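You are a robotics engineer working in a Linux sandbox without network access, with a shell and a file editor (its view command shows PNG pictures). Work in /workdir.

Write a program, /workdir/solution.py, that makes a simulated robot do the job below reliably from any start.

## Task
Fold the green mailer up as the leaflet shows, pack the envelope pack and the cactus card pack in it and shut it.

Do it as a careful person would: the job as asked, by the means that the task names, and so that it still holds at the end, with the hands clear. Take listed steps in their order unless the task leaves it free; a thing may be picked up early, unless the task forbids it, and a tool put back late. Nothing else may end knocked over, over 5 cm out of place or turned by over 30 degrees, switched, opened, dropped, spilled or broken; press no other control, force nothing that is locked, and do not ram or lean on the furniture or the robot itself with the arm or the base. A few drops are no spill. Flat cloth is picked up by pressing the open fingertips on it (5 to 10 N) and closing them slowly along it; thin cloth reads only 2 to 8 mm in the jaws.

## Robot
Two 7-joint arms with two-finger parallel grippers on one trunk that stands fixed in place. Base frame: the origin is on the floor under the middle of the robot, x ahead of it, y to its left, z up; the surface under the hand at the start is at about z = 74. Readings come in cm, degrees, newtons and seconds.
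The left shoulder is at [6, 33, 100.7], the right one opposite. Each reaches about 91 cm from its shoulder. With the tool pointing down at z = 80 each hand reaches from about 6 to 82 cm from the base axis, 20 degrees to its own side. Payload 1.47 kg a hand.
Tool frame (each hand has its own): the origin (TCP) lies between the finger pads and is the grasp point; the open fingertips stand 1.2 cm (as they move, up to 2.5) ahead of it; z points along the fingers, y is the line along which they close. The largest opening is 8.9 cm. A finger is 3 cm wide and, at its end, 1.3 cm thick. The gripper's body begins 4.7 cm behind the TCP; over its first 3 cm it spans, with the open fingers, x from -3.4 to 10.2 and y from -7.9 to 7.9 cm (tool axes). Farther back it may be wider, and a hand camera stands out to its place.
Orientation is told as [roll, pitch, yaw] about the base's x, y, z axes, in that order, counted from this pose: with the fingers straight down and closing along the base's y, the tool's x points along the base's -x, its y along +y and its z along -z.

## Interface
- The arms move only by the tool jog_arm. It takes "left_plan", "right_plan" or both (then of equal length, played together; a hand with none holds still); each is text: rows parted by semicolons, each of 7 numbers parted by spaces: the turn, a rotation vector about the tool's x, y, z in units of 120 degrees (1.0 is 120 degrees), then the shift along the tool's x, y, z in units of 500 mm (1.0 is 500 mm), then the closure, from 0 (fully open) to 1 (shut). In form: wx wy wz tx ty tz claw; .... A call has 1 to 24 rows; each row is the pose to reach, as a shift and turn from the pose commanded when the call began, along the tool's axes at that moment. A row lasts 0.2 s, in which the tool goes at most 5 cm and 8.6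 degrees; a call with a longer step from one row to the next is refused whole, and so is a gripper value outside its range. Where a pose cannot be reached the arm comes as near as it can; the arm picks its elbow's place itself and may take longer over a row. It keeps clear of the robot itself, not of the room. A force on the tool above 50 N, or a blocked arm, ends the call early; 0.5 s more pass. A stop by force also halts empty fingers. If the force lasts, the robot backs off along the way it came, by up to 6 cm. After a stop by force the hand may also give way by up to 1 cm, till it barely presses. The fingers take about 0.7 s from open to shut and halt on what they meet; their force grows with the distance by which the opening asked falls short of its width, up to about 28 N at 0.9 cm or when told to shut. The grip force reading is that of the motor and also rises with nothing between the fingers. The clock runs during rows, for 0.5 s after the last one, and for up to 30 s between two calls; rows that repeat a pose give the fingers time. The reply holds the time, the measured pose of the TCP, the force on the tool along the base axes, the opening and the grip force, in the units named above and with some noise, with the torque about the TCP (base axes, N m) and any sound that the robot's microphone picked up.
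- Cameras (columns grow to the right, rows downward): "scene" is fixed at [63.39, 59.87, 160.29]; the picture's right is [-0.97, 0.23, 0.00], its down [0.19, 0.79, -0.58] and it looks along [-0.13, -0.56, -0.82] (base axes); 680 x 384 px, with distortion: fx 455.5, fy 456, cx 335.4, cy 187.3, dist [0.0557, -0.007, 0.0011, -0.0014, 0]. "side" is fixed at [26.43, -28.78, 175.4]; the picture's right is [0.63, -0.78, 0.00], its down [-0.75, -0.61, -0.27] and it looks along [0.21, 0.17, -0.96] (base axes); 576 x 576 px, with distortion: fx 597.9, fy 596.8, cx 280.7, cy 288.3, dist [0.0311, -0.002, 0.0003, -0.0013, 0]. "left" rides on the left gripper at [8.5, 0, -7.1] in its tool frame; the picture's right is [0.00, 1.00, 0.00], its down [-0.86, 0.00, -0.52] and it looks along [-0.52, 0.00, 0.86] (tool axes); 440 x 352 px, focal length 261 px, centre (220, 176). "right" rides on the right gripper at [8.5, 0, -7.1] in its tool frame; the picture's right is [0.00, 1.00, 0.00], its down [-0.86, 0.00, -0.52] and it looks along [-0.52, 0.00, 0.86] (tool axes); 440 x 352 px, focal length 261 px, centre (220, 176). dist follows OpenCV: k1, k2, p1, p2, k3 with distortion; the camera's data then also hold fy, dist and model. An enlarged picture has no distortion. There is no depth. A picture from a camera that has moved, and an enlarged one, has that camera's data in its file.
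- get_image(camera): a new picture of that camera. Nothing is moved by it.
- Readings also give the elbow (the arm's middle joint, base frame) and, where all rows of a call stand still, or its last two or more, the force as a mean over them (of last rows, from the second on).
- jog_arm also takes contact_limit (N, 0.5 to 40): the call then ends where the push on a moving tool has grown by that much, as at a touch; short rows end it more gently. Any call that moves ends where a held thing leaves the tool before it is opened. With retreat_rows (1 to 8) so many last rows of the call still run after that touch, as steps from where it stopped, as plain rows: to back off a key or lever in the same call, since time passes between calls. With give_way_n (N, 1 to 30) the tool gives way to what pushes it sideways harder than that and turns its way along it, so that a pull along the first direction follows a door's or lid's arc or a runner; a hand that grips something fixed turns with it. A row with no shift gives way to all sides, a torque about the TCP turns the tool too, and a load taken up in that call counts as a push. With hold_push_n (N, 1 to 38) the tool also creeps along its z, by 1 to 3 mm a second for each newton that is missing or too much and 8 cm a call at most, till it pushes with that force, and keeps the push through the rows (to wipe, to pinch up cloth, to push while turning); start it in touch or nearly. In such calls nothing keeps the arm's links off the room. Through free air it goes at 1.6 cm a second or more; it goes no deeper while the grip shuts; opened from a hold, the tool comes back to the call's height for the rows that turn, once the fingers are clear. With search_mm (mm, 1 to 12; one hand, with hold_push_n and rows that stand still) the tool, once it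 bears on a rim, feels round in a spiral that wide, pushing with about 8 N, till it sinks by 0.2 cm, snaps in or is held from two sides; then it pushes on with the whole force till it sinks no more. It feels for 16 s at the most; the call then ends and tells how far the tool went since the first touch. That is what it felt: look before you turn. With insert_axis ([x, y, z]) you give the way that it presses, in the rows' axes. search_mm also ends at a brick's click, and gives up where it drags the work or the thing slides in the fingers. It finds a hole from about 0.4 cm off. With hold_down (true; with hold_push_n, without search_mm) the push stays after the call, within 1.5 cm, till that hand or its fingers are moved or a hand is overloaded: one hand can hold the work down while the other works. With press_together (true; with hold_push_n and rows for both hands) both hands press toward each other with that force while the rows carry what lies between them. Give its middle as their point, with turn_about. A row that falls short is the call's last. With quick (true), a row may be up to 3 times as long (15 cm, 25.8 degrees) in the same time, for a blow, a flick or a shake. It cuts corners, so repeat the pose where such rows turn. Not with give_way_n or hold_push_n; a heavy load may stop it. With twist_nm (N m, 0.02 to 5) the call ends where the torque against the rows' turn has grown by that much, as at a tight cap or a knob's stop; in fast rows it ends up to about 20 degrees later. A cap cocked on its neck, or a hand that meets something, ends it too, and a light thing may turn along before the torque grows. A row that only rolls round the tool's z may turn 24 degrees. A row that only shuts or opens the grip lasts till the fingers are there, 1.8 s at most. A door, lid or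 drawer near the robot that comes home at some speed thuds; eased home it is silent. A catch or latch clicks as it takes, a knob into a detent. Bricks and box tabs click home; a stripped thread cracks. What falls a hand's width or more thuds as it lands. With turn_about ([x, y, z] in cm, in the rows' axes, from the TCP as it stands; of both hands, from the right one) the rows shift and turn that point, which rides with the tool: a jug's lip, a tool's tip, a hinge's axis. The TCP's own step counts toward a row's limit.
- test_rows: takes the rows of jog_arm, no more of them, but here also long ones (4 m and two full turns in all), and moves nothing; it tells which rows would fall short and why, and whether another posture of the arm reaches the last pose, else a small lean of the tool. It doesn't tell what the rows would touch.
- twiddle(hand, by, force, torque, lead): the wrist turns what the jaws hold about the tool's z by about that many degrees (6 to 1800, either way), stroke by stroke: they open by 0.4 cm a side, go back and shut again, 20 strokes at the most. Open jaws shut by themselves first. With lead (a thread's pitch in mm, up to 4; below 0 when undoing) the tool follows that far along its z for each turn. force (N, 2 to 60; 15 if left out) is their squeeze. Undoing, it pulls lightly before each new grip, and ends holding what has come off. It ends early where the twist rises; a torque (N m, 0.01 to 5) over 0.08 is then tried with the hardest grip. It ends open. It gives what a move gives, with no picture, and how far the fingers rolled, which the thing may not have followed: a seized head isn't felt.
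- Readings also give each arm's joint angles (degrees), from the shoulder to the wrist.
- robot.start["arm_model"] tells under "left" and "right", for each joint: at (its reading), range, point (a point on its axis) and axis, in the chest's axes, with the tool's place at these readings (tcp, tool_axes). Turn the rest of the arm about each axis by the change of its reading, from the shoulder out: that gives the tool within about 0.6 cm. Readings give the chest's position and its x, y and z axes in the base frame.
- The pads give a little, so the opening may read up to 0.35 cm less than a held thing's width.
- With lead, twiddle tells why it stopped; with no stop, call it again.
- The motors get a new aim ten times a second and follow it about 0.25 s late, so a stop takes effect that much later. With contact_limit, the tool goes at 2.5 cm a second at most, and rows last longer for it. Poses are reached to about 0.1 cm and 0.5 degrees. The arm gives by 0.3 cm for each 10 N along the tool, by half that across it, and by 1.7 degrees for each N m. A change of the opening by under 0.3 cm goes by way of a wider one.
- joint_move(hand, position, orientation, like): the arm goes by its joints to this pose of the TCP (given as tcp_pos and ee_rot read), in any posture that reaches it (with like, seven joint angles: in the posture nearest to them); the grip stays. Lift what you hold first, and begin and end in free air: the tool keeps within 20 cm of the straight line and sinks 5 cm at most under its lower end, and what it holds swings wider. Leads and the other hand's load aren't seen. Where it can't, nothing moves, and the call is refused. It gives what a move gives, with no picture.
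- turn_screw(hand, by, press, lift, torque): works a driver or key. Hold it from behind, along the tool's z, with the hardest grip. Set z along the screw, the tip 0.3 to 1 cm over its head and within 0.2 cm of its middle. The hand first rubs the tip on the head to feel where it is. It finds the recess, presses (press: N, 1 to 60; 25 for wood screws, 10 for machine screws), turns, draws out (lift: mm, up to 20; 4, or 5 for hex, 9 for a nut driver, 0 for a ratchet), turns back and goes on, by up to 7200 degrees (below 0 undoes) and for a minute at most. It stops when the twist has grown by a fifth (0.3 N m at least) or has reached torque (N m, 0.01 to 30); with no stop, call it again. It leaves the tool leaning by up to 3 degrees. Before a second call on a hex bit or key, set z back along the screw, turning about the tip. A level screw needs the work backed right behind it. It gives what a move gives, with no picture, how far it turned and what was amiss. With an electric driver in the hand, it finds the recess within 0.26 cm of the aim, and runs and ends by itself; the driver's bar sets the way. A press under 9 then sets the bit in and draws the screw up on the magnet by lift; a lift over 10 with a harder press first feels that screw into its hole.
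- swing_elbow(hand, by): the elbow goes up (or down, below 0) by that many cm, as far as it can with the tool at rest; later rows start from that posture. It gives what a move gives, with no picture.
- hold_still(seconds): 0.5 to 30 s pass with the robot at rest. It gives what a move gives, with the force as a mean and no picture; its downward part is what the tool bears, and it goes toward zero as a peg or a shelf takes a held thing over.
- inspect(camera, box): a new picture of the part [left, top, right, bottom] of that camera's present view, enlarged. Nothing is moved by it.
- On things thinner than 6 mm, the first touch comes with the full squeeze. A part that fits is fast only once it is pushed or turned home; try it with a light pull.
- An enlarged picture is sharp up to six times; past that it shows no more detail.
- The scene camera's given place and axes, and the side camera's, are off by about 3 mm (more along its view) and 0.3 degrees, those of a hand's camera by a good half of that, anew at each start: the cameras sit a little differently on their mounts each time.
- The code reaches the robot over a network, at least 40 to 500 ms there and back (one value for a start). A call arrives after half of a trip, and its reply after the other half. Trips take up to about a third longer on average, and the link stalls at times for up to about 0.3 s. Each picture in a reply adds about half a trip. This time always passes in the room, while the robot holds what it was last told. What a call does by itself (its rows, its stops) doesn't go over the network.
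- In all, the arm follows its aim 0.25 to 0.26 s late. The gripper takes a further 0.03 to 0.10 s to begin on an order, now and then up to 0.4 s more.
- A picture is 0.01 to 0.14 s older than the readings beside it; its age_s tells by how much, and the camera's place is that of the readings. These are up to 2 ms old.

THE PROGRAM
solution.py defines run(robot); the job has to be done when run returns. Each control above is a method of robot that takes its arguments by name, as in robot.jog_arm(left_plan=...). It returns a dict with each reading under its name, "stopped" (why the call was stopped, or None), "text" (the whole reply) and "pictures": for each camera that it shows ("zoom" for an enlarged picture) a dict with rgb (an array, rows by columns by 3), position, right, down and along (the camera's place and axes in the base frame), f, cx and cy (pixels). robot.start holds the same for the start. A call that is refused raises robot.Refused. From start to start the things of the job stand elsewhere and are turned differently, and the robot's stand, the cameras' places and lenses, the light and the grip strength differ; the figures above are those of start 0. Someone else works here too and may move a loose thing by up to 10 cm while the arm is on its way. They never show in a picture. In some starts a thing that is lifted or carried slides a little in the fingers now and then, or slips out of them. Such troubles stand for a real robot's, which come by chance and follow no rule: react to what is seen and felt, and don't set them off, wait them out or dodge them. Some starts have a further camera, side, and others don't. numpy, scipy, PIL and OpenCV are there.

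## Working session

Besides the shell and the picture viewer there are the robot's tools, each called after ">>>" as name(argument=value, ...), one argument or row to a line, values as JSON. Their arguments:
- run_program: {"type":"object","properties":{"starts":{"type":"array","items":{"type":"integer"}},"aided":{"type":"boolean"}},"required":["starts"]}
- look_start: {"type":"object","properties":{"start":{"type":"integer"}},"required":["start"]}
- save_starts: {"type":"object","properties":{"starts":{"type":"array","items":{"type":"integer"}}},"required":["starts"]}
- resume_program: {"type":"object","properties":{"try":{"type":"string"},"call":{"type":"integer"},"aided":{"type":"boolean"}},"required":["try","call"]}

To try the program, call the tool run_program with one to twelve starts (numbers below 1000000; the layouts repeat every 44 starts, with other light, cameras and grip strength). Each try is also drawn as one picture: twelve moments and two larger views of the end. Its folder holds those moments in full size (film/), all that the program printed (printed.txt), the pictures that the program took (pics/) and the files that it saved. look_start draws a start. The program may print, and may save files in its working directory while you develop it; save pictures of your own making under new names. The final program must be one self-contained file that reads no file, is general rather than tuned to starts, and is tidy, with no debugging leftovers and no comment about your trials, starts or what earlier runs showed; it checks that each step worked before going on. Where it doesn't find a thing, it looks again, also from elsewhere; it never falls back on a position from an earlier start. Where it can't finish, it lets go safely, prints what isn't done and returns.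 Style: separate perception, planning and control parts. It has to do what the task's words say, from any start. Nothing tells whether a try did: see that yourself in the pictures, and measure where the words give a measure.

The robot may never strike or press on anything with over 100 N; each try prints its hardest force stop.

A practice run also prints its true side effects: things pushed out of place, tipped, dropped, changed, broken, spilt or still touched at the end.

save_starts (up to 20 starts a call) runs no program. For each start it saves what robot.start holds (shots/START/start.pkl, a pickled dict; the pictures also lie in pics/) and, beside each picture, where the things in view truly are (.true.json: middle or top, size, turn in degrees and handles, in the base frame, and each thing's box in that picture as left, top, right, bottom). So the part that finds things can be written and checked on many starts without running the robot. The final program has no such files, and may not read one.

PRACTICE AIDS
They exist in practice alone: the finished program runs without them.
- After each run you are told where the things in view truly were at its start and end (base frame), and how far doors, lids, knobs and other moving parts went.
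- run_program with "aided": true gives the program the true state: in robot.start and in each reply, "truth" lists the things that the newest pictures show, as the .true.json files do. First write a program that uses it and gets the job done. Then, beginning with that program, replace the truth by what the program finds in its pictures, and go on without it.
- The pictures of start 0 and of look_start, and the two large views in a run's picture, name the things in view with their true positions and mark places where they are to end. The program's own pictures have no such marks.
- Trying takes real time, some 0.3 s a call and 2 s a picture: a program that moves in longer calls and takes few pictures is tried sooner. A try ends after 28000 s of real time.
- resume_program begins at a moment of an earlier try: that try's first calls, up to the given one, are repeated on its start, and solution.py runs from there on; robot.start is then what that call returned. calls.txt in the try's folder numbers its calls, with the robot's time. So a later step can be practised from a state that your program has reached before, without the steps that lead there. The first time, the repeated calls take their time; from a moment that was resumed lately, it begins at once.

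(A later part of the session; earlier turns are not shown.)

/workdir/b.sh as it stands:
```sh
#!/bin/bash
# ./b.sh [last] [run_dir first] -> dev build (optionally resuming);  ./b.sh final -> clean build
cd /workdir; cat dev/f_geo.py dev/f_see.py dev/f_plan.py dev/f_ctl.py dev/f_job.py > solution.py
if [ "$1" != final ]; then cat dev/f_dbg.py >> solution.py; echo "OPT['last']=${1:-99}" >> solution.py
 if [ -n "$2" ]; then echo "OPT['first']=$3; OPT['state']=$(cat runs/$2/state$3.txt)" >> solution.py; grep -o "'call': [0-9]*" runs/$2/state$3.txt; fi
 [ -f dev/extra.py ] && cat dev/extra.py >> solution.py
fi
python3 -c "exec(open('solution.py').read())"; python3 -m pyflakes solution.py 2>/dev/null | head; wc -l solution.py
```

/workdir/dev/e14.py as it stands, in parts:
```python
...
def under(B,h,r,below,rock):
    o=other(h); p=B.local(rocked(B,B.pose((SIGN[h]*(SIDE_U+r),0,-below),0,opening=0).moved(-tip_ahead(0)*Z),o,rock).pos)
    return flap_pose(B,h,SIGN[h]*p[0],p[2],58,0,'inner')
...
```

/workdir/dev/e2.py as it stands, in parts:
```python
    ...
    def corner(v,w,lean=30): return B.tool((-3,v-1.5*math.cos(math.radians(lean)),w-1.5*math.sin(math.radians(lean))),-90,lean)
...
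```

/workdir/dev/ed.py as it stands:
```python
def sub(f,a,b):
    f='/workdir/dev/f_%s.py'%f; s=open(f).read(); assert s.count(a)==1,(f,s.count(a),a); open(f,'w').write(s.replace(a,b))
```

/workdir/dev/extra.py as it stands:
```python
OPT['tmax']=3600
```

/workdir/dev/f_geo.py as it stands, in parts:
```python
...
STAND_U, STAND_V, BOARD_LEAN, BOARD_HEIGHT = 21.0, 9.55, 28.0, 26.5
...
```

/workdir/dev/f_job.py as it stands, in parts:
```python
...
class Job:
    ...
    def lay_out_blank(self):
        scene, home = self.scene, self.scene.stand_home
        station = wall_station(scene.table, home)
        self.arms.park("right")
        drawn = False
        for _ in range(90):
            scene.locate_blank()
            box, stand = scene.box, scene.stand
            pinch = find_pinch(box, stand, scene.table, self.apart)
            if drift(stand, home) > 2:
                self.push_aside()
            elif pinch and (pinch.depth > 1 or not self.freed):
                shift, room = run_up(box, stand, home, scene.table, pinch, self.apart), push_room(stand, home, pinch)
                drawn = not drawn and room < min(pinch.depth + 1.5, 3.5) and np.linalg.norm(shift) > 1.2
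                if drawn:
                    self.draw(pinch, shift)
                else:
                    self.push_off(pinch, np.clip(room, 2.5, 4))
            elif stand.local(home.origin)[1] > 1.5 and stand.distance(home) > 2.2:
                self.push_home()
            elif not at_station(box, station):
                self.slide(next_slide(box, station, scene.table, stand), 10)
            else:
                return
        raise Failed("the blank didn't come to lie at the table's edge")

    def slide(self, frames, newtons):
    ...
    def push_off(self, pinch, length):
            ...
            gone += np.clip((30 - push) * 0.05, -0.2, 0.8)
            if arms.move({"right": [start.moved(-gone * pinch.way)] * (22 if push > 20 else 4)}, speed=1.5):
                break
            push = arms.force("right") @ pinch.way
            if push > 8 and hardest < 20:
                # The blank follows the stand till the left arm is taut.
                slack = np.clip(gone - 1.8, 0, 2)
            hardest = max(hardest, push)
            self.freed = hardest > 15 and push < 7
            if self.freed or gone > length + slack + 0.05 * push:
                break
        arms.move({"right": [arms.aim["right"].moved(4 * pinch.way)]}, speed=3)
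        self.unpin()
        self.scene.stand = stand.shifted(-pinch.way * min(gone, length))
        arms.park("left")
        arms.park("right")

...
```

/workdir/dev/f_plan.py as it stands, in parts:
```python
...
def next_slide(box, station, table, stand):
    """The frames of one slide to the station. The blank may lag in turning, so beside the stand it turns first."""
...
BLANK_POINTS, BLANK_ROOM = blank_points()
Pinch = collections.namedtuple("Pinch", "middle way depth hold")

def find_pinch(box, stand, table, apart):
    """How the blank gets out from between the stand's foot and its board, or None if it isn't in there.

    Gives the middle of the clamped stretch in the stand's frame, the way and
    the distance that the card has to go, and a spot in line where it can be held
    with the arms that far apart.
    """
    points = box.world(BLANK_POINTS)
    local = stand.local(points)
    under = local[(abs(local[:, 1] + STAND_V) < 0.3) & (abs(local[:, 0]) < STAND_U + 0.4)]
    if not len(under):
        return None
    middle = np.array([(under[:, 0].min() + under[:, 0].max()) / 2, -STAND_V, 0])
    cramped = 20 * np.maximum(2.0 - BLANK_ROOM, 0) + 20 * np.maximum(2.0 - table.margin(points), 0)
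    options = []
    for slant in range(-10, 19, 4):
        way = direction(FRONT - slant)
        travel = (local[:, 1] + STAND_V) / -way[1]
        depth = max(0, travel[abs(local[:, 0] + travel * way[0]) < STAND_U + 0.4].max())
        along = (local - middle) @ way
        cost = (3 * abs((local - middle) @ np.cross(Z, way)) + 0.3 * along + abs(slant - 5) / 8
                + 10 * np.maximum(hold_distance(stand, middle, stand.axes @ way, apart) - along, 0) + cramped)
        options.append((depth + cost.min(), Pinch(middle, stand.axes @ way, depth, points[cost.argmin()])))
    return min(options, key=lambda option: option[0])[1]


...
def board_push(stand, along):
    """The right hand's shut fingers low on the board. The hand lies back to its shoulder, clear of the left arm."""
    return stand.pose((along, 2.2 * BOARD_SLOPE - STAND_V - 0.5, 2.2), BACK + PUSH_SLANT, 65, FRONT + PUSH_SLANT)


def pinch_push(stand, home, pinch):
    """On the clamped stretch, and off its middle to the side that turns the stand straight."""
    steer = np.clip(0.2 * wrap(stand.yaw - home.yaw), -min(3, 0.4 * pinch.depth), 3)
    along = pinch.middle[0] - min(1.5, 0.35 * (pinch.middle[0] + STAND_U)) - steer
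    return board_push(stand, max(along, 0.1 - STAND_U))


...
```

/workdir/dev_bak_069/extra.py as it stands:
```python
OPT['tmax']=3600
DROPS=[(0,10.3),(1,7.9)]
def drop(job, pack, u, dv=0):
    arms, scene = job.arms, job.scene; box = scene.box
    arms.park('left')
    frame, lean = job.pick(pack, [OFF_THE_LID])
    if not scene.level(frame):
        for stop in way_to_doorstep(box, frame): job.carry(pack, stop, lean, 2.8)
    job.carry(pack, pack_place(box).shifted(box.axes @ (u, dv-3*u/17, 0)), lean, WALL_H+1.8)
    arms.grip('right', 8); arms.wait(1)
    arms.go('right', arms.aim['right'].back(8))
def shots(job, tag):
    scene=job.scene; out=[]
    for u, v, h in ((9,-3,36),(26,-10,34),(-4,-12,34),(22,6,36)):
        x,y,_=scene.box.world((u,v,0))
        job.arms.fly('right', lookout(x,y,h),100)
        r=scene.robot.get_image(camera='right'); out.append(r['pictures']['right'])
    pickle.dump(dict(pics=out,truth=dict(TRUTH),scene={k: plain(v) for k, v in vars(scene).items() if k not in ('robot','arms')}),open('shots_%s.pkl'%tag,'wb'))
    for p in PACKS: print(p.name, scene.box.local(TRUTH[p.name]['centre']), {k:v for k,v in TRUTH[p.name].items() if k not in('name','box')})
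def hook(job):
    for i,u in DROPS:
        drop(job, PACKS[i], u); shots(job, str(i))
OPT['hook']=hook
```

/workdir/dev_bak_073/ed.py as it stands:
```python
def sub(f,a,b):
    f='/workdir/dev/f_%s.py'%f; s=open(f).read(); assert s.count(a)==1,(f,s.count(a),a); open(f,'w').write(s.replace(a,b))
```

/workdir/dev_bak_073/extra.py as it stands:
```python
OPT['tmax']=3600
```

```bash
cd /workdir && python3 - <<'E'
exec(open('/workdir/dev/ed.py').read())
sub('plan','Pinch = collections.namedtuple("Pinch", "middle way depth hold")','Pinch = collections.namedtuple("Pinch", "middle way depth hold corner")')
sub('plan','''    Gives the middle of the clamped stretch in the stand's frame, the way and
    the distance that the card has to go, and a spot in line where it can be held
    with the arms that far apart.
''','''    Gives the middle of the clamped stretch in the stand's frame, the way and the
    distance that the card has to go, a spot in line where it can be held with the
    arms that far apart, and whether only a last bit is left under the board's corner.
''')
sub('plan','''        options.append((depth + cost.min(), Pinch(middle, stand.axes @ way, depth, points[cost.argmin()])))''',
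'''        corner = depth < 2 and under[:, 0].min() < 0.3 - STAND_U
        options.append((depth + cost.min(), Pinch(middle, stand.axes @ way, depth, points[cost.argmin()], corner)))''')
sub('plan','''    """On the clamped stretch, and off its middle to the side that turns the stand straight."""
''','''    """On the clamped stretch, and off its middle to the side that turns the stand straight.

    A clamped corner is pushed right there, or the stand would only swing about it.
    """
''')
sub('plan','''    return board_push(stand, max(along, 0.1 - STAND_U))''','''    return board_push(stand, 0.1 - STAND_U if pinch.corner else max(along, 0.1 - STAND_U))''')
sub('job','''            self.freed = hardest > 15 and push < 7
            if self.freed or gone > length + slack + 0.05 * push:
                break
''','''            eased = hardest > 15 and push < 7
            self.freed = eased and pinch.depth < 2
            if eased or gone > length + slack + 0.05 * push:
                break
''')
sub('job','''                self.slide(next_slide(box, station, scene.table, stand), 10)
''','''                self.slide(next_slide(box, station, scene.table, stand), 10)
                self.freed = False
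''')
E
echo "OPT['tmax']=1500" > dev/extra.py; ./b.sh 2
```

```text
1951 solution.py
```

>>> run_program(
  starts=[56,49],
  aided=true,
)

```text
start 56: the program ran to its end; ended at 914 s after 344 calls; force stops 0; side effects: none; picture: runs/076_start56/film.png
truly, at the start (base frame, cm): green mailer middle [56.9, 29.1, 74.2], turned -119.0 degrees; envelope pack middle [63.5, -4.6, 74.8], turned -167.0 degrees; green mailer inside top [57.3, 28.9, 74.3], turned -119.0 degrees; cactus card pack middle [60.5, -16.8, 74.9], turned 134.0 degrees; green mailer left front ear middle [54.8, 43.3, 74.4], turned to -0.0 degrees (shut 90.0, open 0.0); green mailer front wall middle [49.2, 33.3, 74.2], turned to -0.0 degrees (shut 90.0, open 0.0); green mailer left outer wall middle [62.7, 39.7, 74.3], turned to -0.1 degrees (shut 90.0, open 0.0); green mailer left wall top middle [64.3, 42.5, 74.4], turned to -0.0 degrees (shut 90.0, open 0.0); green mailer left inner wall middle [65.8, 45.3, 74.4], turned to -0.0 degrees (shut 90.0, open 0.0); green mailer right front ear middle [43.8, 23.2, 74.1], turned to 0.3 degrees (shut 90.0, open 0.0); green mailer right inner wall middle [48.1, 12.8, 74.1], turned to -0.0 degrees (shut 90.0, open 0.0); green mailer left back ear middle [70.1, 34.9, 74.3], turned to -0.0 degrees (shut 90.0, open 0.0); green mailer back wall middle [64.7, 24.8, 74.2], turned to 0.1 degrees (shut 90.0, open 0.0); green mailer right outer wall middle [51.1, 18.4, 74.1], turned to 0.7 degrees (shut 90.0, open 0.0); green mailer right wall top middle [49.6, 15.6, 74.1], turned to -0.0 degrees (shut 90.0, open 0.0); green mailer right back ear middle [59.1, 14.9, 74.1], turned to 1.0 degrees (shut 90.0, open 0.0)
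truly, at the end (base frame, cm): green mailer middle [52.9, 25.5, 74.1], turned 4.0 degrees; envelope pack middle [64.0, -26.6, 74.8], turned -90.0 degrees; green mailer inside top [52.8, 25.9, 74.2], turned 4.0 degrees; cactus card pack middle [51.1, -26.4, 74.9], turned 90.0 degrees; green mailer left back ear middle [40.8, 33.3, 74.1], turned to 0.5 degrees (shut 90.0, open 0.0); green mailer left lid wing middle [41.0, 42.4, 74.1], turned to 0.3 degrees (shut 90.0, open 0.0); green mailer left inner wall middle [34.4, 24.1, 74.0], turned to -0.0 degrees (shut 90.0, open 0.0); green mailer left wall top middle [37.6, 24.3, 74.0], turned to -0.0 degrees (shut 90.0, open 0.0); green mailer left outer wall middle [40.8, 24.6, 74.1], turned to -0.5 degrees (shut 90.0, open 0.0); green mailer lid middle [51.5, 43.1, 74.1], turned to 0.0 degrees (shut 90.0, open 0.0); green mailer back wall middle [52.2, 34.3, 74.1], turned to -0.0 degrees (shut 90.0, open 0.0); green mailer tuck flap middle [50.8, 51.4, 74.1], turned to -0.1 degrees (shut 90.0, open 0.0); green mailer left front ear middle [42.1, 16.0, 74.1], turned to 0.2 degrees (shut 90.0, open 0.0); green mailer right lid wing middle [62.0, 44.0, 74.1], turned to 0.5 degrees (shut 90.0, open 0.0); green mailer front wall middle [53.5, 16.7, 74.1], turned to 0.1 degrees (shut 90.0, open 0.0); green mailer right back ear middle [63.6, 35.1, 74.1], turned to 1.0 degrees (shut 90.0, open 0.0)
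truly, parts that move: green mailer left front ear turns from 90 (shut) to 0 (open) degrees: -0 at the start, -0 to -0 on the way, -0 at the end; green mailer front wall turns from 90 (shut) to 0 (open) degrees: -0 at the start, -0 to -0 on the way, 0 at the end; green mailer left outer wall turns from 90 (shut) to 0 (open) degrees: -0.1 at the start, -0.1 to -0.1 on the way, -0.1 at the end; green mailer left wall top turns from 90 (shut) to 0 (open) degrees: -0 at the start, -0 to -0 on the way, -0 at the end; green mailer left inner wall turns from 90 (shut) to 0 (open) degrees: -0 at the start, -0 to -0 on the way, -0 at the end; green mailer right front ear turns from 90 (shut) to 0 (open) degrees: 0.3 at the start, 0.3 to 0.9 on the way, 0.9 at the end; green mailer right inner wall turns from 90 (shut) to 0 (open) degrees: -0 at the start, -0 to -0 on the way, -0 at the end; green mailer left back ear turns from 90 (shut) to 0 (open) degrees: -0 at the start, -0 to -0 on the way, -0 at the end
The mailer is folded, packed and shut.

start 49: the program ran to its end; ended at 883 s after 297 calls; force stops 0; side effects: none; picture: runs/076_start49/film.png
truly, at the start (base frame, cm): green mailer middle [58.9, 26.1, 74.2], turned -134.0 degrees; envelope pack middle [62.0, -6.3, 74.8], turned -111.0 degrees; green mailer inside top [59.2, 25.8, 74.3], turned -134.0 degrees; cactus card pack middle [48.4, -17.4, 74.9], turned -145.0 degrees; green mailer right front ear middle [44.7, 23.8, 74.1], turned to 0.3 degrees (shut 90.0, open 0.0); green mailer right inner wall middle [46.2, 12.7, 74.1], turned to 0.0 degrees (shut 90.0, open 0.0); green mailer right wall top middle [48.3, 15.0, 74.1], turned to 0.0 degrees (shut 90.0, open 0.0); green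 mailer right outer wall middle [50.6, 17.3, 74.1], turned to 0.2 degrees (shut 90.0, open 0.0); green mailer front wall middle [52.5, 32.1, 74.2], turned to 0.0 degrees (shut 90.0, open 0.0); green mailer right back ear middle [57.3, 11.8, 74.2], turned to -0.0 degrees (shut 90.0, open 0.0); green mailer right lid wing middle [64.5, 6.2, 74.2], turned to -0.0 degrees (shut 90.0, open 0.0); green mailer left front ear middle [60.5, 40.3, 74.2], turned to -0.0 degrees (shut 90.0, open 0.0); green mailer back wall middle [65.3, 20.0, 74.2], turned to 0.2 degrees (shut 90.0, open 0.0); green mailer left outer wall middle [67.2, 34.8, 74.3], turned to -0.0 degrees (shut 90.0, open 0.0); green mailer lid middle [71.7, 13.9, 74.3], turned to -0.1 degrees (shut 90.0, open 0.0); mailer leaflet middle [85.7, -4.9, 87.3], turned -96.0 degrees
truly, at the end (base frame, cm): green mailer middle [49.4, 26.0, 74.1], turned 4.0 degrees; envelope pack middle [58.7, -26.4, 74.8], turned -90.0 degrees; green mailer inside top [49.3, 26.4, 74.2], turned 4.0 degrees; cactus card pack middle [45.8, -26.5, 74.9], turned -90.0 degrees; green mailer left back ear middle [37.4, 33.9, 74.1], turned to 0.6 degrees (shut 90.0, open 0.0); green mailer left lid wing middle [37.7, 43.0, 74.1], turned to 0.2 degrees (shut 90.0, open 0.0); green mailer left wall top middle [34.1, 25.0, 74.0], turned to 0.0 degrees (shut 90.0, open 0.0); green mailer left outer wall middle [37.3, 25.2, 74.1], turned to -0.5 degrees (shut 90.0, open 0.0); green mailer left inner wall middle [30.9, 24.7, 74.0], turned to 0.1 degrees (shut 90.0, open 0.0); green mailer back wall middle [48.8, 34.8, 74.1], turned to 0.0 degrees (shut 90.0, open 0.0); green mailer lid middle [48.2, 43.5, 74.1], turned to 0.0 degrees (shut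 90.0, open 0.0); green mailer tuck flap middle [47.7, 51.9, 74.1], turned to 0.5 degrees (shut 90.0, open 0.0); green mailer left front ear middle [38.5, 16.5, 74.1], turned to 0.1 degrees (shut 90.0, open 0.0); green mailer right lid wing middle [58.7, 44.4, 74.1], turned to 1.0 degrees (shut 90.0, open 0.0); green mailer front wall middle [50.0, 17.2, 74.1], turned to 0.0 degrees (shut 90.0, open 0.0); green mailer right back ear middle [60.2, 35.4, 74.1], turned to 0.5 degrees (shut 90.0, open 0.0)
truly, parts that move: green mailer right front ear turns from 90 (shut) to 0 (open) degrees: 0.3 at the start, 0.3 to 0.5 on the way, 0.5 at the end; green mailer right inner wall turns from 90 (shut) to 0 (open) degrees: 0 at the start, 0 to 0 on the way, 0 at the end; green mailer right wall top turns from 90 (shut) to 0 (open) degrees: 0 at the start, 0 to 0 on the way, 0 at the end; green mailer right outer wall turns from 90 (shut) to 0 (open) degrees: 0.2 at the start, 0.2 to 0.6 on the way, 0.6 at the end; green mailer front wall turns from 90 (shut) to 0 (open) degrees: 0 at the start, 0 to 0 on the way, 0 at the end; green mailer right back ear turns from 90 (shut) to 0 (open) degrees: -0 at the start, -0 to -0 on the way, -0 at the end; green mailer right lid wing turns from 90 (shut) to 0 (open) degrees: -0 at the start, -0 to -0 on the way, -0 at the end; green mailer left front ear turns from 90 (shut) to 0 (open) degrees: -0 at the start, -0 to -0 on the way, -0 at the end
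The mailer is folded, packed and shut.
```

```bash
cd /workdir; for s in 56 49; do echo == $s; grep -E "pinch|stand|slide:.*GM|push_home.*ML|push_asi.*ML|draw.*GM|!!!|####|50 N" runs/076_start$s/log.txt | cut -c1-130; done
```

```text
== 56
#### 0 finding the things call 0 t=0
  * stand (86.9,-1.9|-87) 86.9,-1.9|-87
#### 1 making room call 6 t=10
#### 2 laying out the blank call 38 t=72
  * stand err(0.03,-0.21|-0.2) 86.9,-2.0|-87
  * pinch t=75 way 173 depth 7.4 middle 4.5 hold [11.9  3.7] dist 22
49 94s draw:1450 L(11.7,3.8,0.2)w0.0F(-4,12,27) GM(55.7,29.1,74.2|-118/1) 
50 97s draw:1450 L(11.9,3.9,0.1)w0.0F(-4,11,28) GM(52.5,29.6,74.2|-118/1) 
51 100s draw:1450 L(11.8,3.9,0.2)w0.0F(-5,12,27) GM(49.1,30.1,74.2|-117/1) 
  * stand err(-7.65,2.33|1.9) 79.3,0.5|-85
  * pinch t=108 way 175 depth 7.3 middle 4.7 hold [11.1  4.1] dist 22
  * stand err(-0.05,0.01|-0.5) 81.8,1.5|-86
  * pinch t=405 way 170 depth 4.4 middle 4.5 hold [6.7 7.9] dist 19
132 415s push_asid:1497 L(-3.7,27.2,3.2)w0.0 GM(48.1,27.3,74.2|-112) ML(82.2,-1.0,87.3|-86) 
  * stand err(0.02,-0.19|0.1) 82.2,-1.2|-86
  * pinch t=423 way 170 depth 4.4 middle 4.4 hold [6.7 7.9] dist 19
  * stand err(0.16,-0.13|-0.0) 88.3,0.8|-76
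  * pinch t=515 way 180 depth 1.6 middle 1.3 hold [6.7 8.7] dist 21
177 525s push_asid:1497 L(-4.1,29.7,3.2)w0.0 GM(48.5,24.9,74.2|-110/1) ML(88.8,-1.3,87.3|-76) 
  * stand err(0.06,-0.12|0.3) 88.9,-1.4|-76
  * pinch t=532 way 176 depth 1.8 middle 1.3 hold [5.1 9.5] dist 19
191 552s draw:1450 L(5.3,9.7,0.2)w0.0F(-3,10,28) GM(47.1,25.1,74.1|-111) 
192 554s draw:1450 L(5.4,9.5,0.1)w0.0F(-2,10,29) GM(45.5,25.2,74.1|-110) 
  * stand err(-3.84,1.32|1.9) 85.0,0.0|-74
  * pinch t=562 way 178 depth 2.1 middle 1.6 hold [5.9 9.1] dist 20
198 567s push_asid:1496 L(-5.8,26.8,21.4)w8.9 ML(85.0,0.0,87.3|-74) 
200 572s push_asid:1497 L(-4.4,29.2,3.2)w0.0 GM(44.8,23.6,74.1|-110/1) ML(85.6,-1.8,87.3|-73) 
  * stand err(0.15,-0.08|-0.5) 85.8,-1.9|-74
  * pinch t=580 way 178 depth 2.1 middle 1.6 hold [6.3 8.7] dist 20
  * stand err(0.20,-0.29|-0.5) 88.2,-0.8|-71
  * pinch t=676 way -179 depth 0.8 middle 0.4 hold [5.1 8.7] dist 21
  * stand err(-0.09,-0.30|-0.5) 90.3,-0.5|-76
281 780s slide:1434 L(-0.1,9.1,0.1)w8.9F(4,-2,9) GM(50.6,26.9,74.1|-94) 
  * stand err(1.48,0.07|-4.7) 91.9,-0.1|-80
  * pinch t=786 way 176 depth 0.1 middle 0.2 hold [6.3 9.5] dist 19
295 804s draw:1450 L(6.5,9.5,0.1)w0.0F(1,12,28) GM(49.9,27.0,74.1|-94) 
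296 807s draw:1450 L(6.5,9.7,0.1)w0.0F(-0,12,27) GM(47.7,27.4,74.1|-94) 
297 809s draw:1450 L(6.4,9.5,0.2)w0.0F(-0,11,27) GM(45.4,27.9,74.1|-95) 
  * stand err(1.85,0.03|-4.8) 92.2,-0.2|-80
308 836s slide:1434 L(0.3,9.4,-0.0)w8.9F(2,-3,9) GM(59.7,34.2,74.1|-83) 
309 840s slide:1434 L(-2.5,7.4,0.2)w8.9F(3,1,10) GM(62.5,37.3,74.1|-64) 
  * stand err(1.58,0.16|-4.9) 92.0,-0.0|-80
323 870s slide:1434 L(-0.5,9.2,0.0)w8.9F(3,2,9) GM(55.0,33.1,74.1|-35) 
324 872s slide:1434 L(-0.4,9.3,0.3)w8.9q-13,27,5,120,-4,33,67 GM(51.8,32.0,74.1|-32) stopped in row 5 (left hand): the held thing 
325 875s slide:1434 L(-0.8,9.1,-0.0)w8.9F(2,-3,8) GM(51.7,26.4,74.1|-19) 
  * stand err(1.55,0.08|-4.8) 91.9,-0.1|-80
337 901s slide:1434 L(0.3,8.8,0.2)w8.9F(-1,-4,11) GM(52.9,25.4,74.1|4) 
  * stand err(1.37,0.11|-4.9) 91.8,-0.1|-80
#### 3 end call 342 t=908
== 49
#### 0 finding the things call 0 t=0
  * stand err(-0.28,0.41|0.0) 85.4,-4.5|-96
#### 1 making room call 6 t=10
#### 2 laying out the blank call 38 t=64
  * stand err(-0.31,0.15|-0.0) 85.4,-4.7|-96
  * pinch t=67 way 176 depth 6.5 middle 6.8 hold [12.   8.1] dist 21
51 88s draw:1450 L(12.1,7.9,0.1)w0.0F(-5,12,28) GM(56.2,26.8,74.2|-133/1) 
52 92s draw:1450 L(12.0,7.9,0.1)w0.0F(-4,12,28) GM(51.6,28.2,74.2|-132/1) 
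53 96s draw:1450 L(12.1,7.8,0.2)w0.0F(-4,10,27) GM(46.9,29.6,74.2|-131/1) 
  * stand err(-12.01,5.56|2.9) 73.7,0.7|-93
  * pinch t=103 way 179 depth 6.4 middle 6.9 hold [10.8  9.3] dist 20
59 108s push_asid:1496 L(-11.4,19.5,21.4)w8.9 ML(74.0,0.4,87.3|-93) 
61 113s push_asid:1497 L(-9.7,22.6,3.2)w0.0 GM(45.5,28.0,74.2|-130/1) ML(74.1,-1.4,87.3|-93) llw=7 
  * stand err(-0.38,0.20|0.5) 73.7,-1.2|-93
  * pinch t=120 way 179 depth 6.3 middle 6.7 hold [10.8  9.3] dist 20
  * stand err(-0.34,0.26|0.4) 77.4,-0.8|-91
  * pinch t=470 way 173 depth 4.2 middle 5.4 hold [5.9 9.1] dist 19
  * stand err(-0.53,0.28|0.3) 83.6,-0.8|-84
  * pinch t=708 way 176 depth 0.5 middle 2.5 hold [5.9 9.9] dist 22
218 718s push_asid:1497 L(-11.8,27.6,3.3)w0.0 GM(47.2,26.5,74.2|-132/1) ML(84.7,-4.0,87.3|-81) 
  * stand err(-0.53,0.33|-0.4) 84.2,-3.7|-81
  * pinch t=725 way 175 depth 0.5 middle 2.0 hold [6.3 9.9] dist 22
  * stand err(-0.22,0.25|0.3) 86.0,-5.0|-85
259 800s slide:1434 L(-1.9,16.4,0.2)w8.9F(-1,4,10) GM(45.9,30.1,74.1|-117) 
260 805s slide:1434 L(-3.5,16.0,0.1)w8.9F(2,-3,9) GM(47.6,29.1,74.1|-100) 
261 807s slide:1434 L(-4.7,15.5,0.2)w8.9F(2,-1,10) GM(50.0,29.9,74.1|-96) 
  * stand err(-0.41,0.23|-0.2) 85.8,-5.1|-85
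274 833s slide:1434 L(-0.5,8.5,0.2)w8.9F(2,2,9) GM(48.6,30.7,74.1|-69) 
275 839s slide:1434 L(-0.7,8.6,0.1)w8.9F(-3,3,11) GM(46.7,27.8,74.1|-41) 
276 841s slide:1434 L(-0.8,8.5,0.1)w8.9F(1,-4,8) GM(50.2,27.9,74.1|-34) 
  * stand err(-0.32,0.23|-0.1) 85.9,-5.1|-85
288 866s slide:1434 L(-0.9,9.3,0.2)w8.9F(2,-2,8) GM(48.5,28.6,74.1|-10) 
289 868s slide:1434 L(-0.9,9.2,0.2)w8.9F(0,-1,2)q1,14,-7,141,4,24,77 GM(46.9,28.5,74.1|-9) stopped in row 4 (left hand): the held 
290 871s slide:1434 L(-0.6,9.3,0.2)w8.9F(-1,-3,8) GM(49.4,25.9,74.1|4) 
  * stand err(-0.42,0.36|-0.1) 85.8,-4.9|-85
#### 3 end call 295 t=878
```

```bash
cd /workdir && cat b.sh && wc -l dev/f_*.py && diff <(cat dev_bak_073/f_job.py dev_bak_073/f_plan.py dev_bak_073/f_ctl.py dev_bak_073/f_see.py) <(cat dev/f_job.py dev/f_plan.py dev/f_ctl.py dev/f_see.py)
```

```text
#!/bin/bash
# ./b.sh [last] [run_dir first] -> dev build (optionally resuming);  ./b.sh final -> clean build
cd /workdir; cat dev/f_geo.py dev/f_see.py dev/f_plan.py dev/f_ctl.py dev/f_job.py > solution.py
if [ "$1" != final ]; then cat dev/f_dbg.py >> solution.py; echo "OPT['last']=${1:-99}" >> solution.py
 if [ -n "$2" ]; then echo "OPT['first']=$3; OPT['state']=$(cat runs/$2/state$3.txt)" >> solution.py; grep -o "'call': [0-9]*" runs/$2/state$3.txt; fi
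 [ -f dev/extra.py ] && cat dev/extra.py >> solution.py
fi
python3 -c "exec(open('solution.py').read())"; python3 -m pyflakes solution.py 2>/dev/null | head; wc -l solution.py
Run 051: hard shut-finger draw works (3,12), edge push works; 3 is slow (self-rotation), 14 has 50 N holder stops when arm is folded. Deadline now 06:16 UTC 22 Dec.
Run 052: hard press + slide on the BASE panel gives 50 N spikes (any dir, servo or not); back wall / outer wall are fine.
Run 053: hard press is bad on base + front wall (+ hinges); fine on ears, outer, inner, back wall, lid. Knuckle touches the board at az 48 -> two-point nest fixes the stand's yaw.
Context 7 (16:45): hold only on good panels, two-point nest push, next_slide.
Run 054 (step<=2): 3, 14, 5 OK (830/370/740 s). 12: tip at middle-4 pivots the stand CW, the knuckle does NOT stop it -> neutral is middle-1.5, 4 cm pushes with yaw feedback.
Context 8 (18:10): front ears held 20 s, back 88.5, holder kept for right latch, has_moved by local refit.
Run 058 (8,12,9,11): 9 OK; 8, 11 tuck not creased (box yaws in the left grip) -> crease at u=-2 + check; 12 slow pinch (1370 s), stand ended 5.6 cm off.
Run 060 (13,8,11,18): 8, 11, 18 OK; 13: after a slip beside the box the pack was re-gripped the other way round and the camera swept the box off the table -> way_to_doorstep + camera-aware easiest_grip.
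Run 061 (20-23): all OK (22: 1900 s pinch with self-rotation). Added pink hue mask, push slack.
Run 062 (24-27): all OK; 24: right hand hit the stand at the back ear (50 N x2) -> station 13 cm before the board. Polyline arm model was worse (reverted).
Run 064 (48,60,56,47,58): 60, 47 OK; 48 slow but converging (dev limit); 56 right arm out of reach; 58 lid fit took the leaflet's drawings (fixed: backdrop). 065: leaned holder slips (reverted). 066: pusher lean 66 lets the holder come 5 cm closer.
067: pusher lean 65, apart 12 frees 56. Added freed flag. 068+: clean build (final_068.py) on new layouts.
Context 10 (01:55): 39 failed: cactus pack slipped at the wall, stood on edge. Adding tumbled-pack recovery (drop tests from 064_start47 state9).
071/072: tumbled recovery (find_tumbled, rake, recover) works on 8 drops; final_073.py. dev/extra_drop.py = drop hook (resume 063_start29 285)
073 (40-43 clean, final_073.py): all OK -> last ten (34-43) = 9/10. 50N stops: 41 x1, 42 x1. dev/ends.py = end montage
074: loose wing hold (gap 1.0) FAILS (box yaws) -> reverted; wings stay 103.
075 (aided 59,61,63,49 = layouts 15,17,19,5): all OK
  202 dev/f_ctl.py
  113 dev/f_dbg.py
  187 dev/f_geo.py
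  654 dev/f_job.py
  510 dev/f_plan.py
  283 dev/f_see.py
 1949 total
240a241
>                 self.freed = False
298,299c299,301
<             self.freed = hardest > 15 and push < 7
<             if self.freed or gone > length + slack + 0.05 * push:
---
>             eased = hardest > 15 and push < 7
>             self.freed = eased and pinch.depth < 2
>             if eased or gone > length + slack + 0.05 * push:
844c846
< Pinch = collections.namedtuple("Pinch", "middle way depth hold")
---
> Pinch = collections.namedtuple("Pinch", "middle way depth hold corner")
850,852c852,854
<     Gives the middle of the clamped stretch in the stand's frame, the way and
<     the distance that the card has to go, and a spot in line where it can be held
<     with the arms that far apart.
---
>     Gives the middle of the clamped stretch in the stand's frame, the way and the
>     distance that the card has to go, a spot in line where it can be held with the
>     arms that far apart, and whether only a last bit is left under the board's corner.
869c871,872
<         options.append((depth + cost.min(), Pinch(middle, stand.axes @ way, depth, points[cost.argmin()])))
---
>         corner = depth < 2 and under[:, 0].min() < 0.3 - STAND_U
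>         options.append((depth + cost.min(), Pinch(middle, stand.axes @ way, depth, points[cost.argmin()], corner)))
919c922,925
<     """On the clamped stretch, and off its middle to the side that turns the stand straight."""
---
>     """On the clamped stretch, and off its middle to the side that turns the stand straight.
> 
>     A clamped corner is pushed right there, or the stand would only swing about it.
>     """
922c928
<     return board_push(stand, max(along, 0.1 - STAND_U))
---
>     return board_push(stand, 0.1 - STAND_U if pinch.corner else max(along, 0.1 - STAND_U))
```

```bash
cd /workdir && sed -n 1,345p dev/f_job.py
```

```text
# ---------------------------------------------------------------- keeping track of the things

class Scene:
    """What is known about the things on the table, and the looking that keeps it up to date."""

    def __init__(self, robot, arms):
        self.robot, self.arms = robot, arms
        self.wood = dict.fromkeys(HANDS)
        self.table = self.stand = self.stand_home = self.box = None
        self.angles, self.locked, self.packs, self.packed = {}, [], {}, []

    def view(self, hand):
        picture = self.robot.get_image(camera=hand)["pictures"][hand]
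        view = View(picture, self.wood[hand], self.stand if self.angles else None)
        self.wood[hand] = view.wood
        return view

    def look(self, spots, height):
        """Pictures from above those spots, one for each hand named."""
        for hand, (x, y) in spots.items():
            with contextlib.suppress(OutOfReach):
                self.arms.fly(hand, lookout(np.clip(x, 38, 58), -SIGN[hand] * max(-SIGN[hand] * y, -8), height), 100)
        return [self.view(hand) for hand in spots]

    def survey(self):
        for x, y in ((58, 5), (52, 10), (46, 1)):
            views = self.look({"left": (x, y + 20), "right": (x, y - 20)}, 55)
            self.table = find_table(views)
            if self.table:
                guess = Frame(self.table.front + 45, self.table.left - 50, -90)
                self.stand = self.stand_home = find_stand(views, self.table, guess, 6)
                self.box, _, misfit = fit_mailer(views, find_blank(views), {}, {}, 1)
                if self.stand and misfit < MISFIT:
                    return self.note_packs(views[::-1])
        raise Failed("the table, the leaflet and the mailer weren't all found")

    def note_packs(self, views):
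        low, high = (self.table.front, self.table.left - TABLE_WIDTH), (self.table.front + TABLE_DEPTH, self.table.left)
        for pack in PACKS:
            self.packs[pack] = next(filter(None, (find_pack(view, pack, self.stand, low, high) for view in views)), None)

    def is_raised(self, side):
        return self.angles.get(side + " outer", 0) > 30

    def level(self, frame):
        """How high over the table a pack lies at that place."""
        return CARD + sum(pack.size[2] for pack in self.packed) if self.locked and is_inside(self.box, frame) else 0.0

    def sight_pack(self, pack, near):
        """Looks for the pack from where the right hand is. The frame found is the way round that `near` is."""
        seen = find_pack(self.view("right"), pack, self.stand, near.origin - 10, near.origin + 10, self.level(near))
        self.packs[pack] = seen and Frame(*seen.origin[:2], near.yaw + wrap(2 * (seen.yaw - near.yaw)) / 2)
        return self.packs[pack]

    def locate_pack(self, pack):
        for x, y in ((12, -62), (12, -46), (25, -54), (20, -72), (20, -30)):
            if self.packs[pack]:
                break
            self.arms.park("left")
            self.note_packs(self.look({"right": (self.table.front + x, self.table.left + y)}, 48))
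        if not self.packs[pack]:
            raise NoGrip(f"the {pack.name} wasn't found")
        return self.packs[pack]

    def locate_tumbled(self, pack):
        """Looks from three sides for a pack that isn't lying as it was."""
        self.locate({"back": 4, "lid": 4, "front": 4})
        self.arms.park("left")
        views = [self.look({"right": self.box.world((u, -7, 0))[:2]}, 36)[0] for u in (-2, 11, 24)]
        lie = find_tumbled(views, pack, self.box, self.angles, self.table)
        if not lie:
            raise Failed(f"the {pack.name} wasn't found")
        return lie

    def locate(self, unsure=None, hands=HANDS):
        """Looks at the mailer with those hands and updates its frame and the hinges named in `unsure`."""
        for ahead, aside, height in ((-5, 17, 50), (3, 22, 56)):
            x, y, _ = self.box.world(BALANCE * (self.angles.get("back", 0) < 45))
            views = self.look({hand: (x + ahead, y - SIGN[hand] * aside) for hand in hands}, height)
            for spread in (1.5, 6.0):
                box, angles, misfit = fit_mailer(views, self.box, self.angles, unsure or {}, spread)
                if misfit < MISFIT:
                    self.box, self.angles = box, angles
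                    return views
        raise Failed("the mailer doesn't look as it should")

    def locate_blank(self):
        """Updates the flat blank and the stand, which it may have taken along."""
        x, y, _ = (self.box.world(BALANCE) + self.stand.world((-STAND_U, -STAND_V, 0))) / 2
        for height in (55, 60):
            views = self.look({"left": (x - 5, y + 3 * height - 160)}, height)
            box, _, misfit = fit_mailer(views, find_blank(views), {}, {}, 1)
            stand = find_stand(views, self.table, self.stand, 4)
            if stand and misfit < MISFIT:
                self.box, self.stand = box, stand
                return
        raise Failed("the blank and the leaflet weren't both found")


# ---------------------------------------------------------------- the job

class Job:
    """The steps of the leaflet. Each one checks its result and can be begun again."""

    def __init__(self, robot):
        self.arms = Arms(robot)
        self.scene = Scene(robot, self.arms)
        self.apart, self.freed = 12.0, False

    def steps(self):
        """Name, action, and the hinges that are in doubt when the action has failed."""
        ears = [f"{side} {end} ear" for side in HANDS for end in ("back", "front")]
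        return (("finding the things", self.scene.survey, None),
                ("making room", self.make_room, None),
                ("laying out the blank", self.lay_out_blank, None),
                ("raising the back wall", self.raise_back_wall, ["back", "lid", "front"]),
                ("raising the front wall", self.raise_front_wall, ["front", "left front ear", "right front ear"]),
                ("turning the mailer to the robot", self.bring_box, []),
                ("folding the ears in", self.fold_ears, ears),
                ("rolling the right wall", self.roll_right_wall, ["right outer", "right top", "right inner"]),
                ("rolling the left wall", self.roll_left_wall, ["left outer", "left top", "left inner"]),
                ("packing", self.pack, []),
                ("shutting the lid", self.shut_lid, ["lid", "tuck", "left wing", "right wing"]))

    def attempt(self, action, hinges):
        """Tries a step up to six times. Returns None, or why it failed last."""
        for again in range(6):
            try:
                if again and hinges is not None:
                    self.scene.locate({"back": 8, "lid": 6, **dict.fromkeys(hinges, 25)})
                return action()
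            except (Failed, self.arms.robot.Refused) as failure:
                reason = failure
                self.hands_off()
        return reason

    def hands_off(self):
        """Sets down what is held, lets go and takes the hands away."""
        arms = self.arms
        with contextlib.suppress(Failed, arms.robot.Refused):
            if arms.aim["right"].opening == 0 and arms.measured("right").opening > 4:
                arms.touch("right", arms.aim["right"].moved(-Z * 15), speed=2.5)
            for hand in HANDS:
                if arms.aim[hand].pos[2] < TABLE_Z + 24:
                    loose = arms.aim[hand].opened(min(FULL_OPENING, arms.measured(hand).opening + 2))
                    arms.move({hand: [loose]})
                    arms.move({hand: [loose.back(8)]}, speed=8)
        for hand in sorted(HANDS, key=lambda h: -arms.aim[h].pos[2]):
            with contextlib.suppress(Failed, arms.robot.Refused):
                arms.park(hand)

    def approach(self, hand, pose):
        """Brings a hand close to the mailer and makes sure that this still lies where it was seen."""
        self.arms.fly(hand, pose)
        if has_moved(self.scene.view(hand), self.scene.box, self.scene.angles):
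            raise Failed("the mailer has moved")

    # Packs

    def make_room(self):
        scene = self.scene
        station = box_station(scene.table, scene.stand_home)
        self.arms.park("left")
        for pack in sorted(PACKS, key=lambda p: scene.locate_pack(p).origin[1]):
            neighbour = scene.locate_pack(PACKS[1 - PACKS.index(pack)])
            spot = parking_spot(scene.table, station, scene.locate_pack(pack), neighbour)
            if spot:
                frame, lean = self.pick(pack, (OFF_THE_LID, -15))
                spot = easiest_grip(spot, pack, [lean], scene.box)[0]
                self.carry(pack, spot, lean, 2.8)
                self.set_down(pack, spot, lean)
        self.arms.park("right")

    def pick(self, pack, leans):
        """Takes a pack with the right hand. Returns where it lay and how the hand leans on it."""
        arms, scene = self.arms, self.scene
        for _ in range(4):
            frame, lean = easiest_grip(scene.locate_pack(pack), pack, leans, scene.box)
            lift, scene.packs[pack] = scene.level(frame), None
            opening = pack.size[1] + 2 if lift else FULL_OPENING
            arms.fly("right", pack_grip(frame, pack, lean, lift).opened(opening).back(9))
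            seen = scene.sight_pack(pack, frame)
            if seen and seen.distance(frame) < 1.5 and self.grasp(pack, pack_grip(seen, pack, lean, lift).opened(opening)):
                return seen, lean
        raise NoGrip(f"the {pack.name} couldn't be picked up")

    def grasp(self, pack, grip):
        """Comes down on a pack with the open jaws and shuts them. Tells whether they hold it."""
        arms = self.arms
        self.scene.packs[pack] = None
        arms.go("right", grip.back(4), speed=15)
        if not arms.touch("right", grip, speed=2.5) and abs(arms.grip("right", 0) - pack.size[1]) < 0.7:
            return True
        arms.let_go("right", grip.opening)
        return False

    def carry(self, pack, place, lean, lift):
        """Takes the held pack to that height over the place: first up, or last down."""
        goal = pack_grip(place, pack, lean, lift).opened(0)
        self.arms.travel("right", goal, goal.pos[2], carrying=True)
        if abs(self.arms.measured("right").opening - pack.size[1]) > 0.7:
            raise Failed(f"the {pack.name} slipped out")

    def set_down(self, pack, place, lean):
        """Lowers the held pack till it bears, lets go and sees where it lies. Returns that, or None."""
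        arms = self.arms
        goal = pack_grip(place, pack, lean, self.scene.level(place)).opened(0)
        if not arms.touch("right", goal.moved(Z * 1.0), limit=2, speed=2.5):
            arms.touch("right", goal.moved(-Z * 0.4), limit=2)
        if arms.aim["right"].pos[2] > goal.pos[2] + 2:
            return None
        arms.let_go("right", pack.size[1] + 1.6, 9)
        return self.scene.sight_pack(pack, place)

    # The flat blank

    def lay_out_blank(self):
        scene, home = self.scene, self.scene.stand_home
        station = wall_station(scene.table, home)
        self.arms.park("right")
        drawn = False
        for _ in range(90):
            scene.locate_blank()
            box, stand = scene.box, scene.stand
            pinch = find_pinch(box, stand, scene.table, self.apart)
            if drift(stand, home) > 2:
                self.push_aside()
            elif pinch and (pinch.depth > 1 or not self.freed):
                shift, room = run_up(box, stand, home, scene.table, pinch, self.apart), push_room(stand, home, pinch)
                drawn = not drawn and room < min(pinch.depth + 1.5, 3.5) and np.linalg.norm(shift) > 1.2
                if drawn:
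                    self.draw(pinch, shift)
                else:
                    self.push_off(pinch, np.clip(room, 2.5, 4))
            elif stand.local(home.origin)[1] > 1.5 and stand.distance(home) > 2.2:
                self.push_home()
            elif not at_station(box, station):
                self.slide(next_slide(box, station, scene.table, stand), 10)
                self.freed = False
            else:
                return
        raise Failed("the blank didn't come to lie at the table's edge")

    def slide(self, frames, newtons):
        arms = self.arms
        path = stroke(frames, self.scene.table, self.scene.stand)
        arms.fly("left", path[0].moved(Z * 0.8))
        arms.press("left", newtons)
        sunk = Z * (arms.aim["left"].pos[2] - path[0].pos[2])
        arms.move({"left": [pose.moved(sunk) for pose in path[1:]]}, speed=5, spin=25, hold_push_n=newtons)
        arms.go("left", arms.aim["left"].moved(Z * 3), speed=10)
        self.scene.box = frames[-1]

    def pin(self, pinch):
        self.arms.fly("left", WORLD.pose(WORLD.local(pinch.hold) + Z, 75), 96)
        self.arms.press("left", 26)

    def unpin(self):
        self.arms.move({"left": [self.arms.measured("left").opened(0).moved(Z * 3)]}, speed=6)

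    def draw(self, pinch, shift):
        """Draws the blank toward the robot, and the stand with it."""
        arms, flex = self.arms, 1.8 * shift / np.linalg.norm(shift)
        self.pin(pinch)
        for _ in range(3):
            if arms.move({"left": [arms.aim["left"].moved((shift + flex) / 3)]}, speed=1.5, hold_push_n=28):
                break
        self.unpin()
        self.scene.stand = self.scene.stand.shifted(0.8 * shift)

    def push_off(self, pinch, length):
        """Holds the blank down and pushes the stand off it. The card creeps out only bit by bit."""
        arms, stand = self.arms, self.scene.stand
        start = pinch_push(stand, self.scene.stand_home, pinch)
        arms.park("left")
        arms.fly("right", start.moved(7 * pinch.way), 96)
        arms.go("right", start.moved(2 * pinch.way))
        arms.go("right", start.moved(1.1 * pinch.way), speed=3)
        try:
            self.pin(pinch)
        except OutOfReach:
            # The robot keeps its arms further apart than that in this posture.
            self.apart += 1.5
            return self.hands_off()
        taut = arms.aim["left"].moved(0.06 * (arms.force("left") @ pinch.way + 11) * pinch.way)
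        arms.move({"left": [taut] * 6}, speed=1.5, hold_push_n=35, hold_down=True)
        gone, push, hardest, slack = -0.8, 0.0, 0.0, 0.0
        for _ in range(120):
            gone += np.clip((30 - push) * 0.05, -0.2, 0.8)
            if arms.move({"right": [start.moved(-gone * pinch.way)] * (22 if push > 20 else 4)}, speed=1.5):
                break
            push = arms.force("right") @ pinch.way
            if push > 8 and hardest < 20:
                # The blank follows the stand till the left arm is taut.
                slack = np.clip(gone - 1.8, 0, 2)
            hardest = max(hardest, push)
            eased = hardest > 15 and push < 7
            self.freed = eased and pinch.depth < 2
            if eased or gone > length + slack + 0.05 * push:
                break
        arms.move({"right": [arms.aim["right"].moved(4 * pinch.way)]}, speed=3)
        self.unpin()
        self.scene.stand = stand.shifted(-pinch.way * min(gone, length))
        arms.park("left")
        arms.park("right")

    def push_aside(self):
        """Pushes the stand to the right by its board's edge."""
        arms, stand = self.arms, self.scene.stand
        start, right = edge_push(stand), stand.axes[:, 0]
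        shift = drift(stand, self.scene.stand_home) * right
        arms.fly("left", start.moved(-2.5 * right), 96)
        arms.move({"left": [start.moved(shift)]}, speed=2, contact_limit=12)
        arms.go("left", arms.aim["left"].moved(-2 * right).back(4), speed=6)
        self.scene.stand = stand.shifted(shift)

    def push_home(self):
        arms, stand = self.arms, self.scene.stand
        along, shift = way_home(stand, self.scene.stand_home)
        start, normal = board_push(stand, along), stand.axes[:, 1]
        arms.park("left")
        arms.fly("right", start.moved(-2 * normal), 96)
        arms.move({"right": [start, start.moved(shift)]}, speed=2, contact_limit=12)
        arms.go("right", arms.aim["right"].moved(-4 * normal), speed=6)
        self.scene.stand = self.scene.stand_home
        arms.park("right")

    # The front and back walls

    def raise_back_wall(self):
        """Tips all behind the front wall up, which creases that wall too, and then folds the back wall over."""
        if self.scene.angles.get("back", 0) > 55:
            return
        if not at_station(self.scene.box, wall_station(self.scene.table, self.scene.stand_home)):
            self.lay_out_blank()
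        arms, box = self.arms, self.scene.box
        path, hold, inner = under_the_tuck(box), blank_hold(box, -8.3), blank_hold(box, -4.2)
        arms.fly("left", path[0])
        self.approach("right", hold.moved(Z * 0.8))
        arms.press("right", 14)
        arms.go("left", *path[1:], speed=10)
        arms.go("left", *lid_arc(box, -WALL_V, (28, 35, 42, 49, 56, 63, 70, 76, 82, 88, 88)), speed=14)
        arms.go("left", *lid_arc(box, -WALL_V, (80, 70, 60, 50, 40, 30)), *lid_arc(box, WALL_V, (32,)), speed=16)
```

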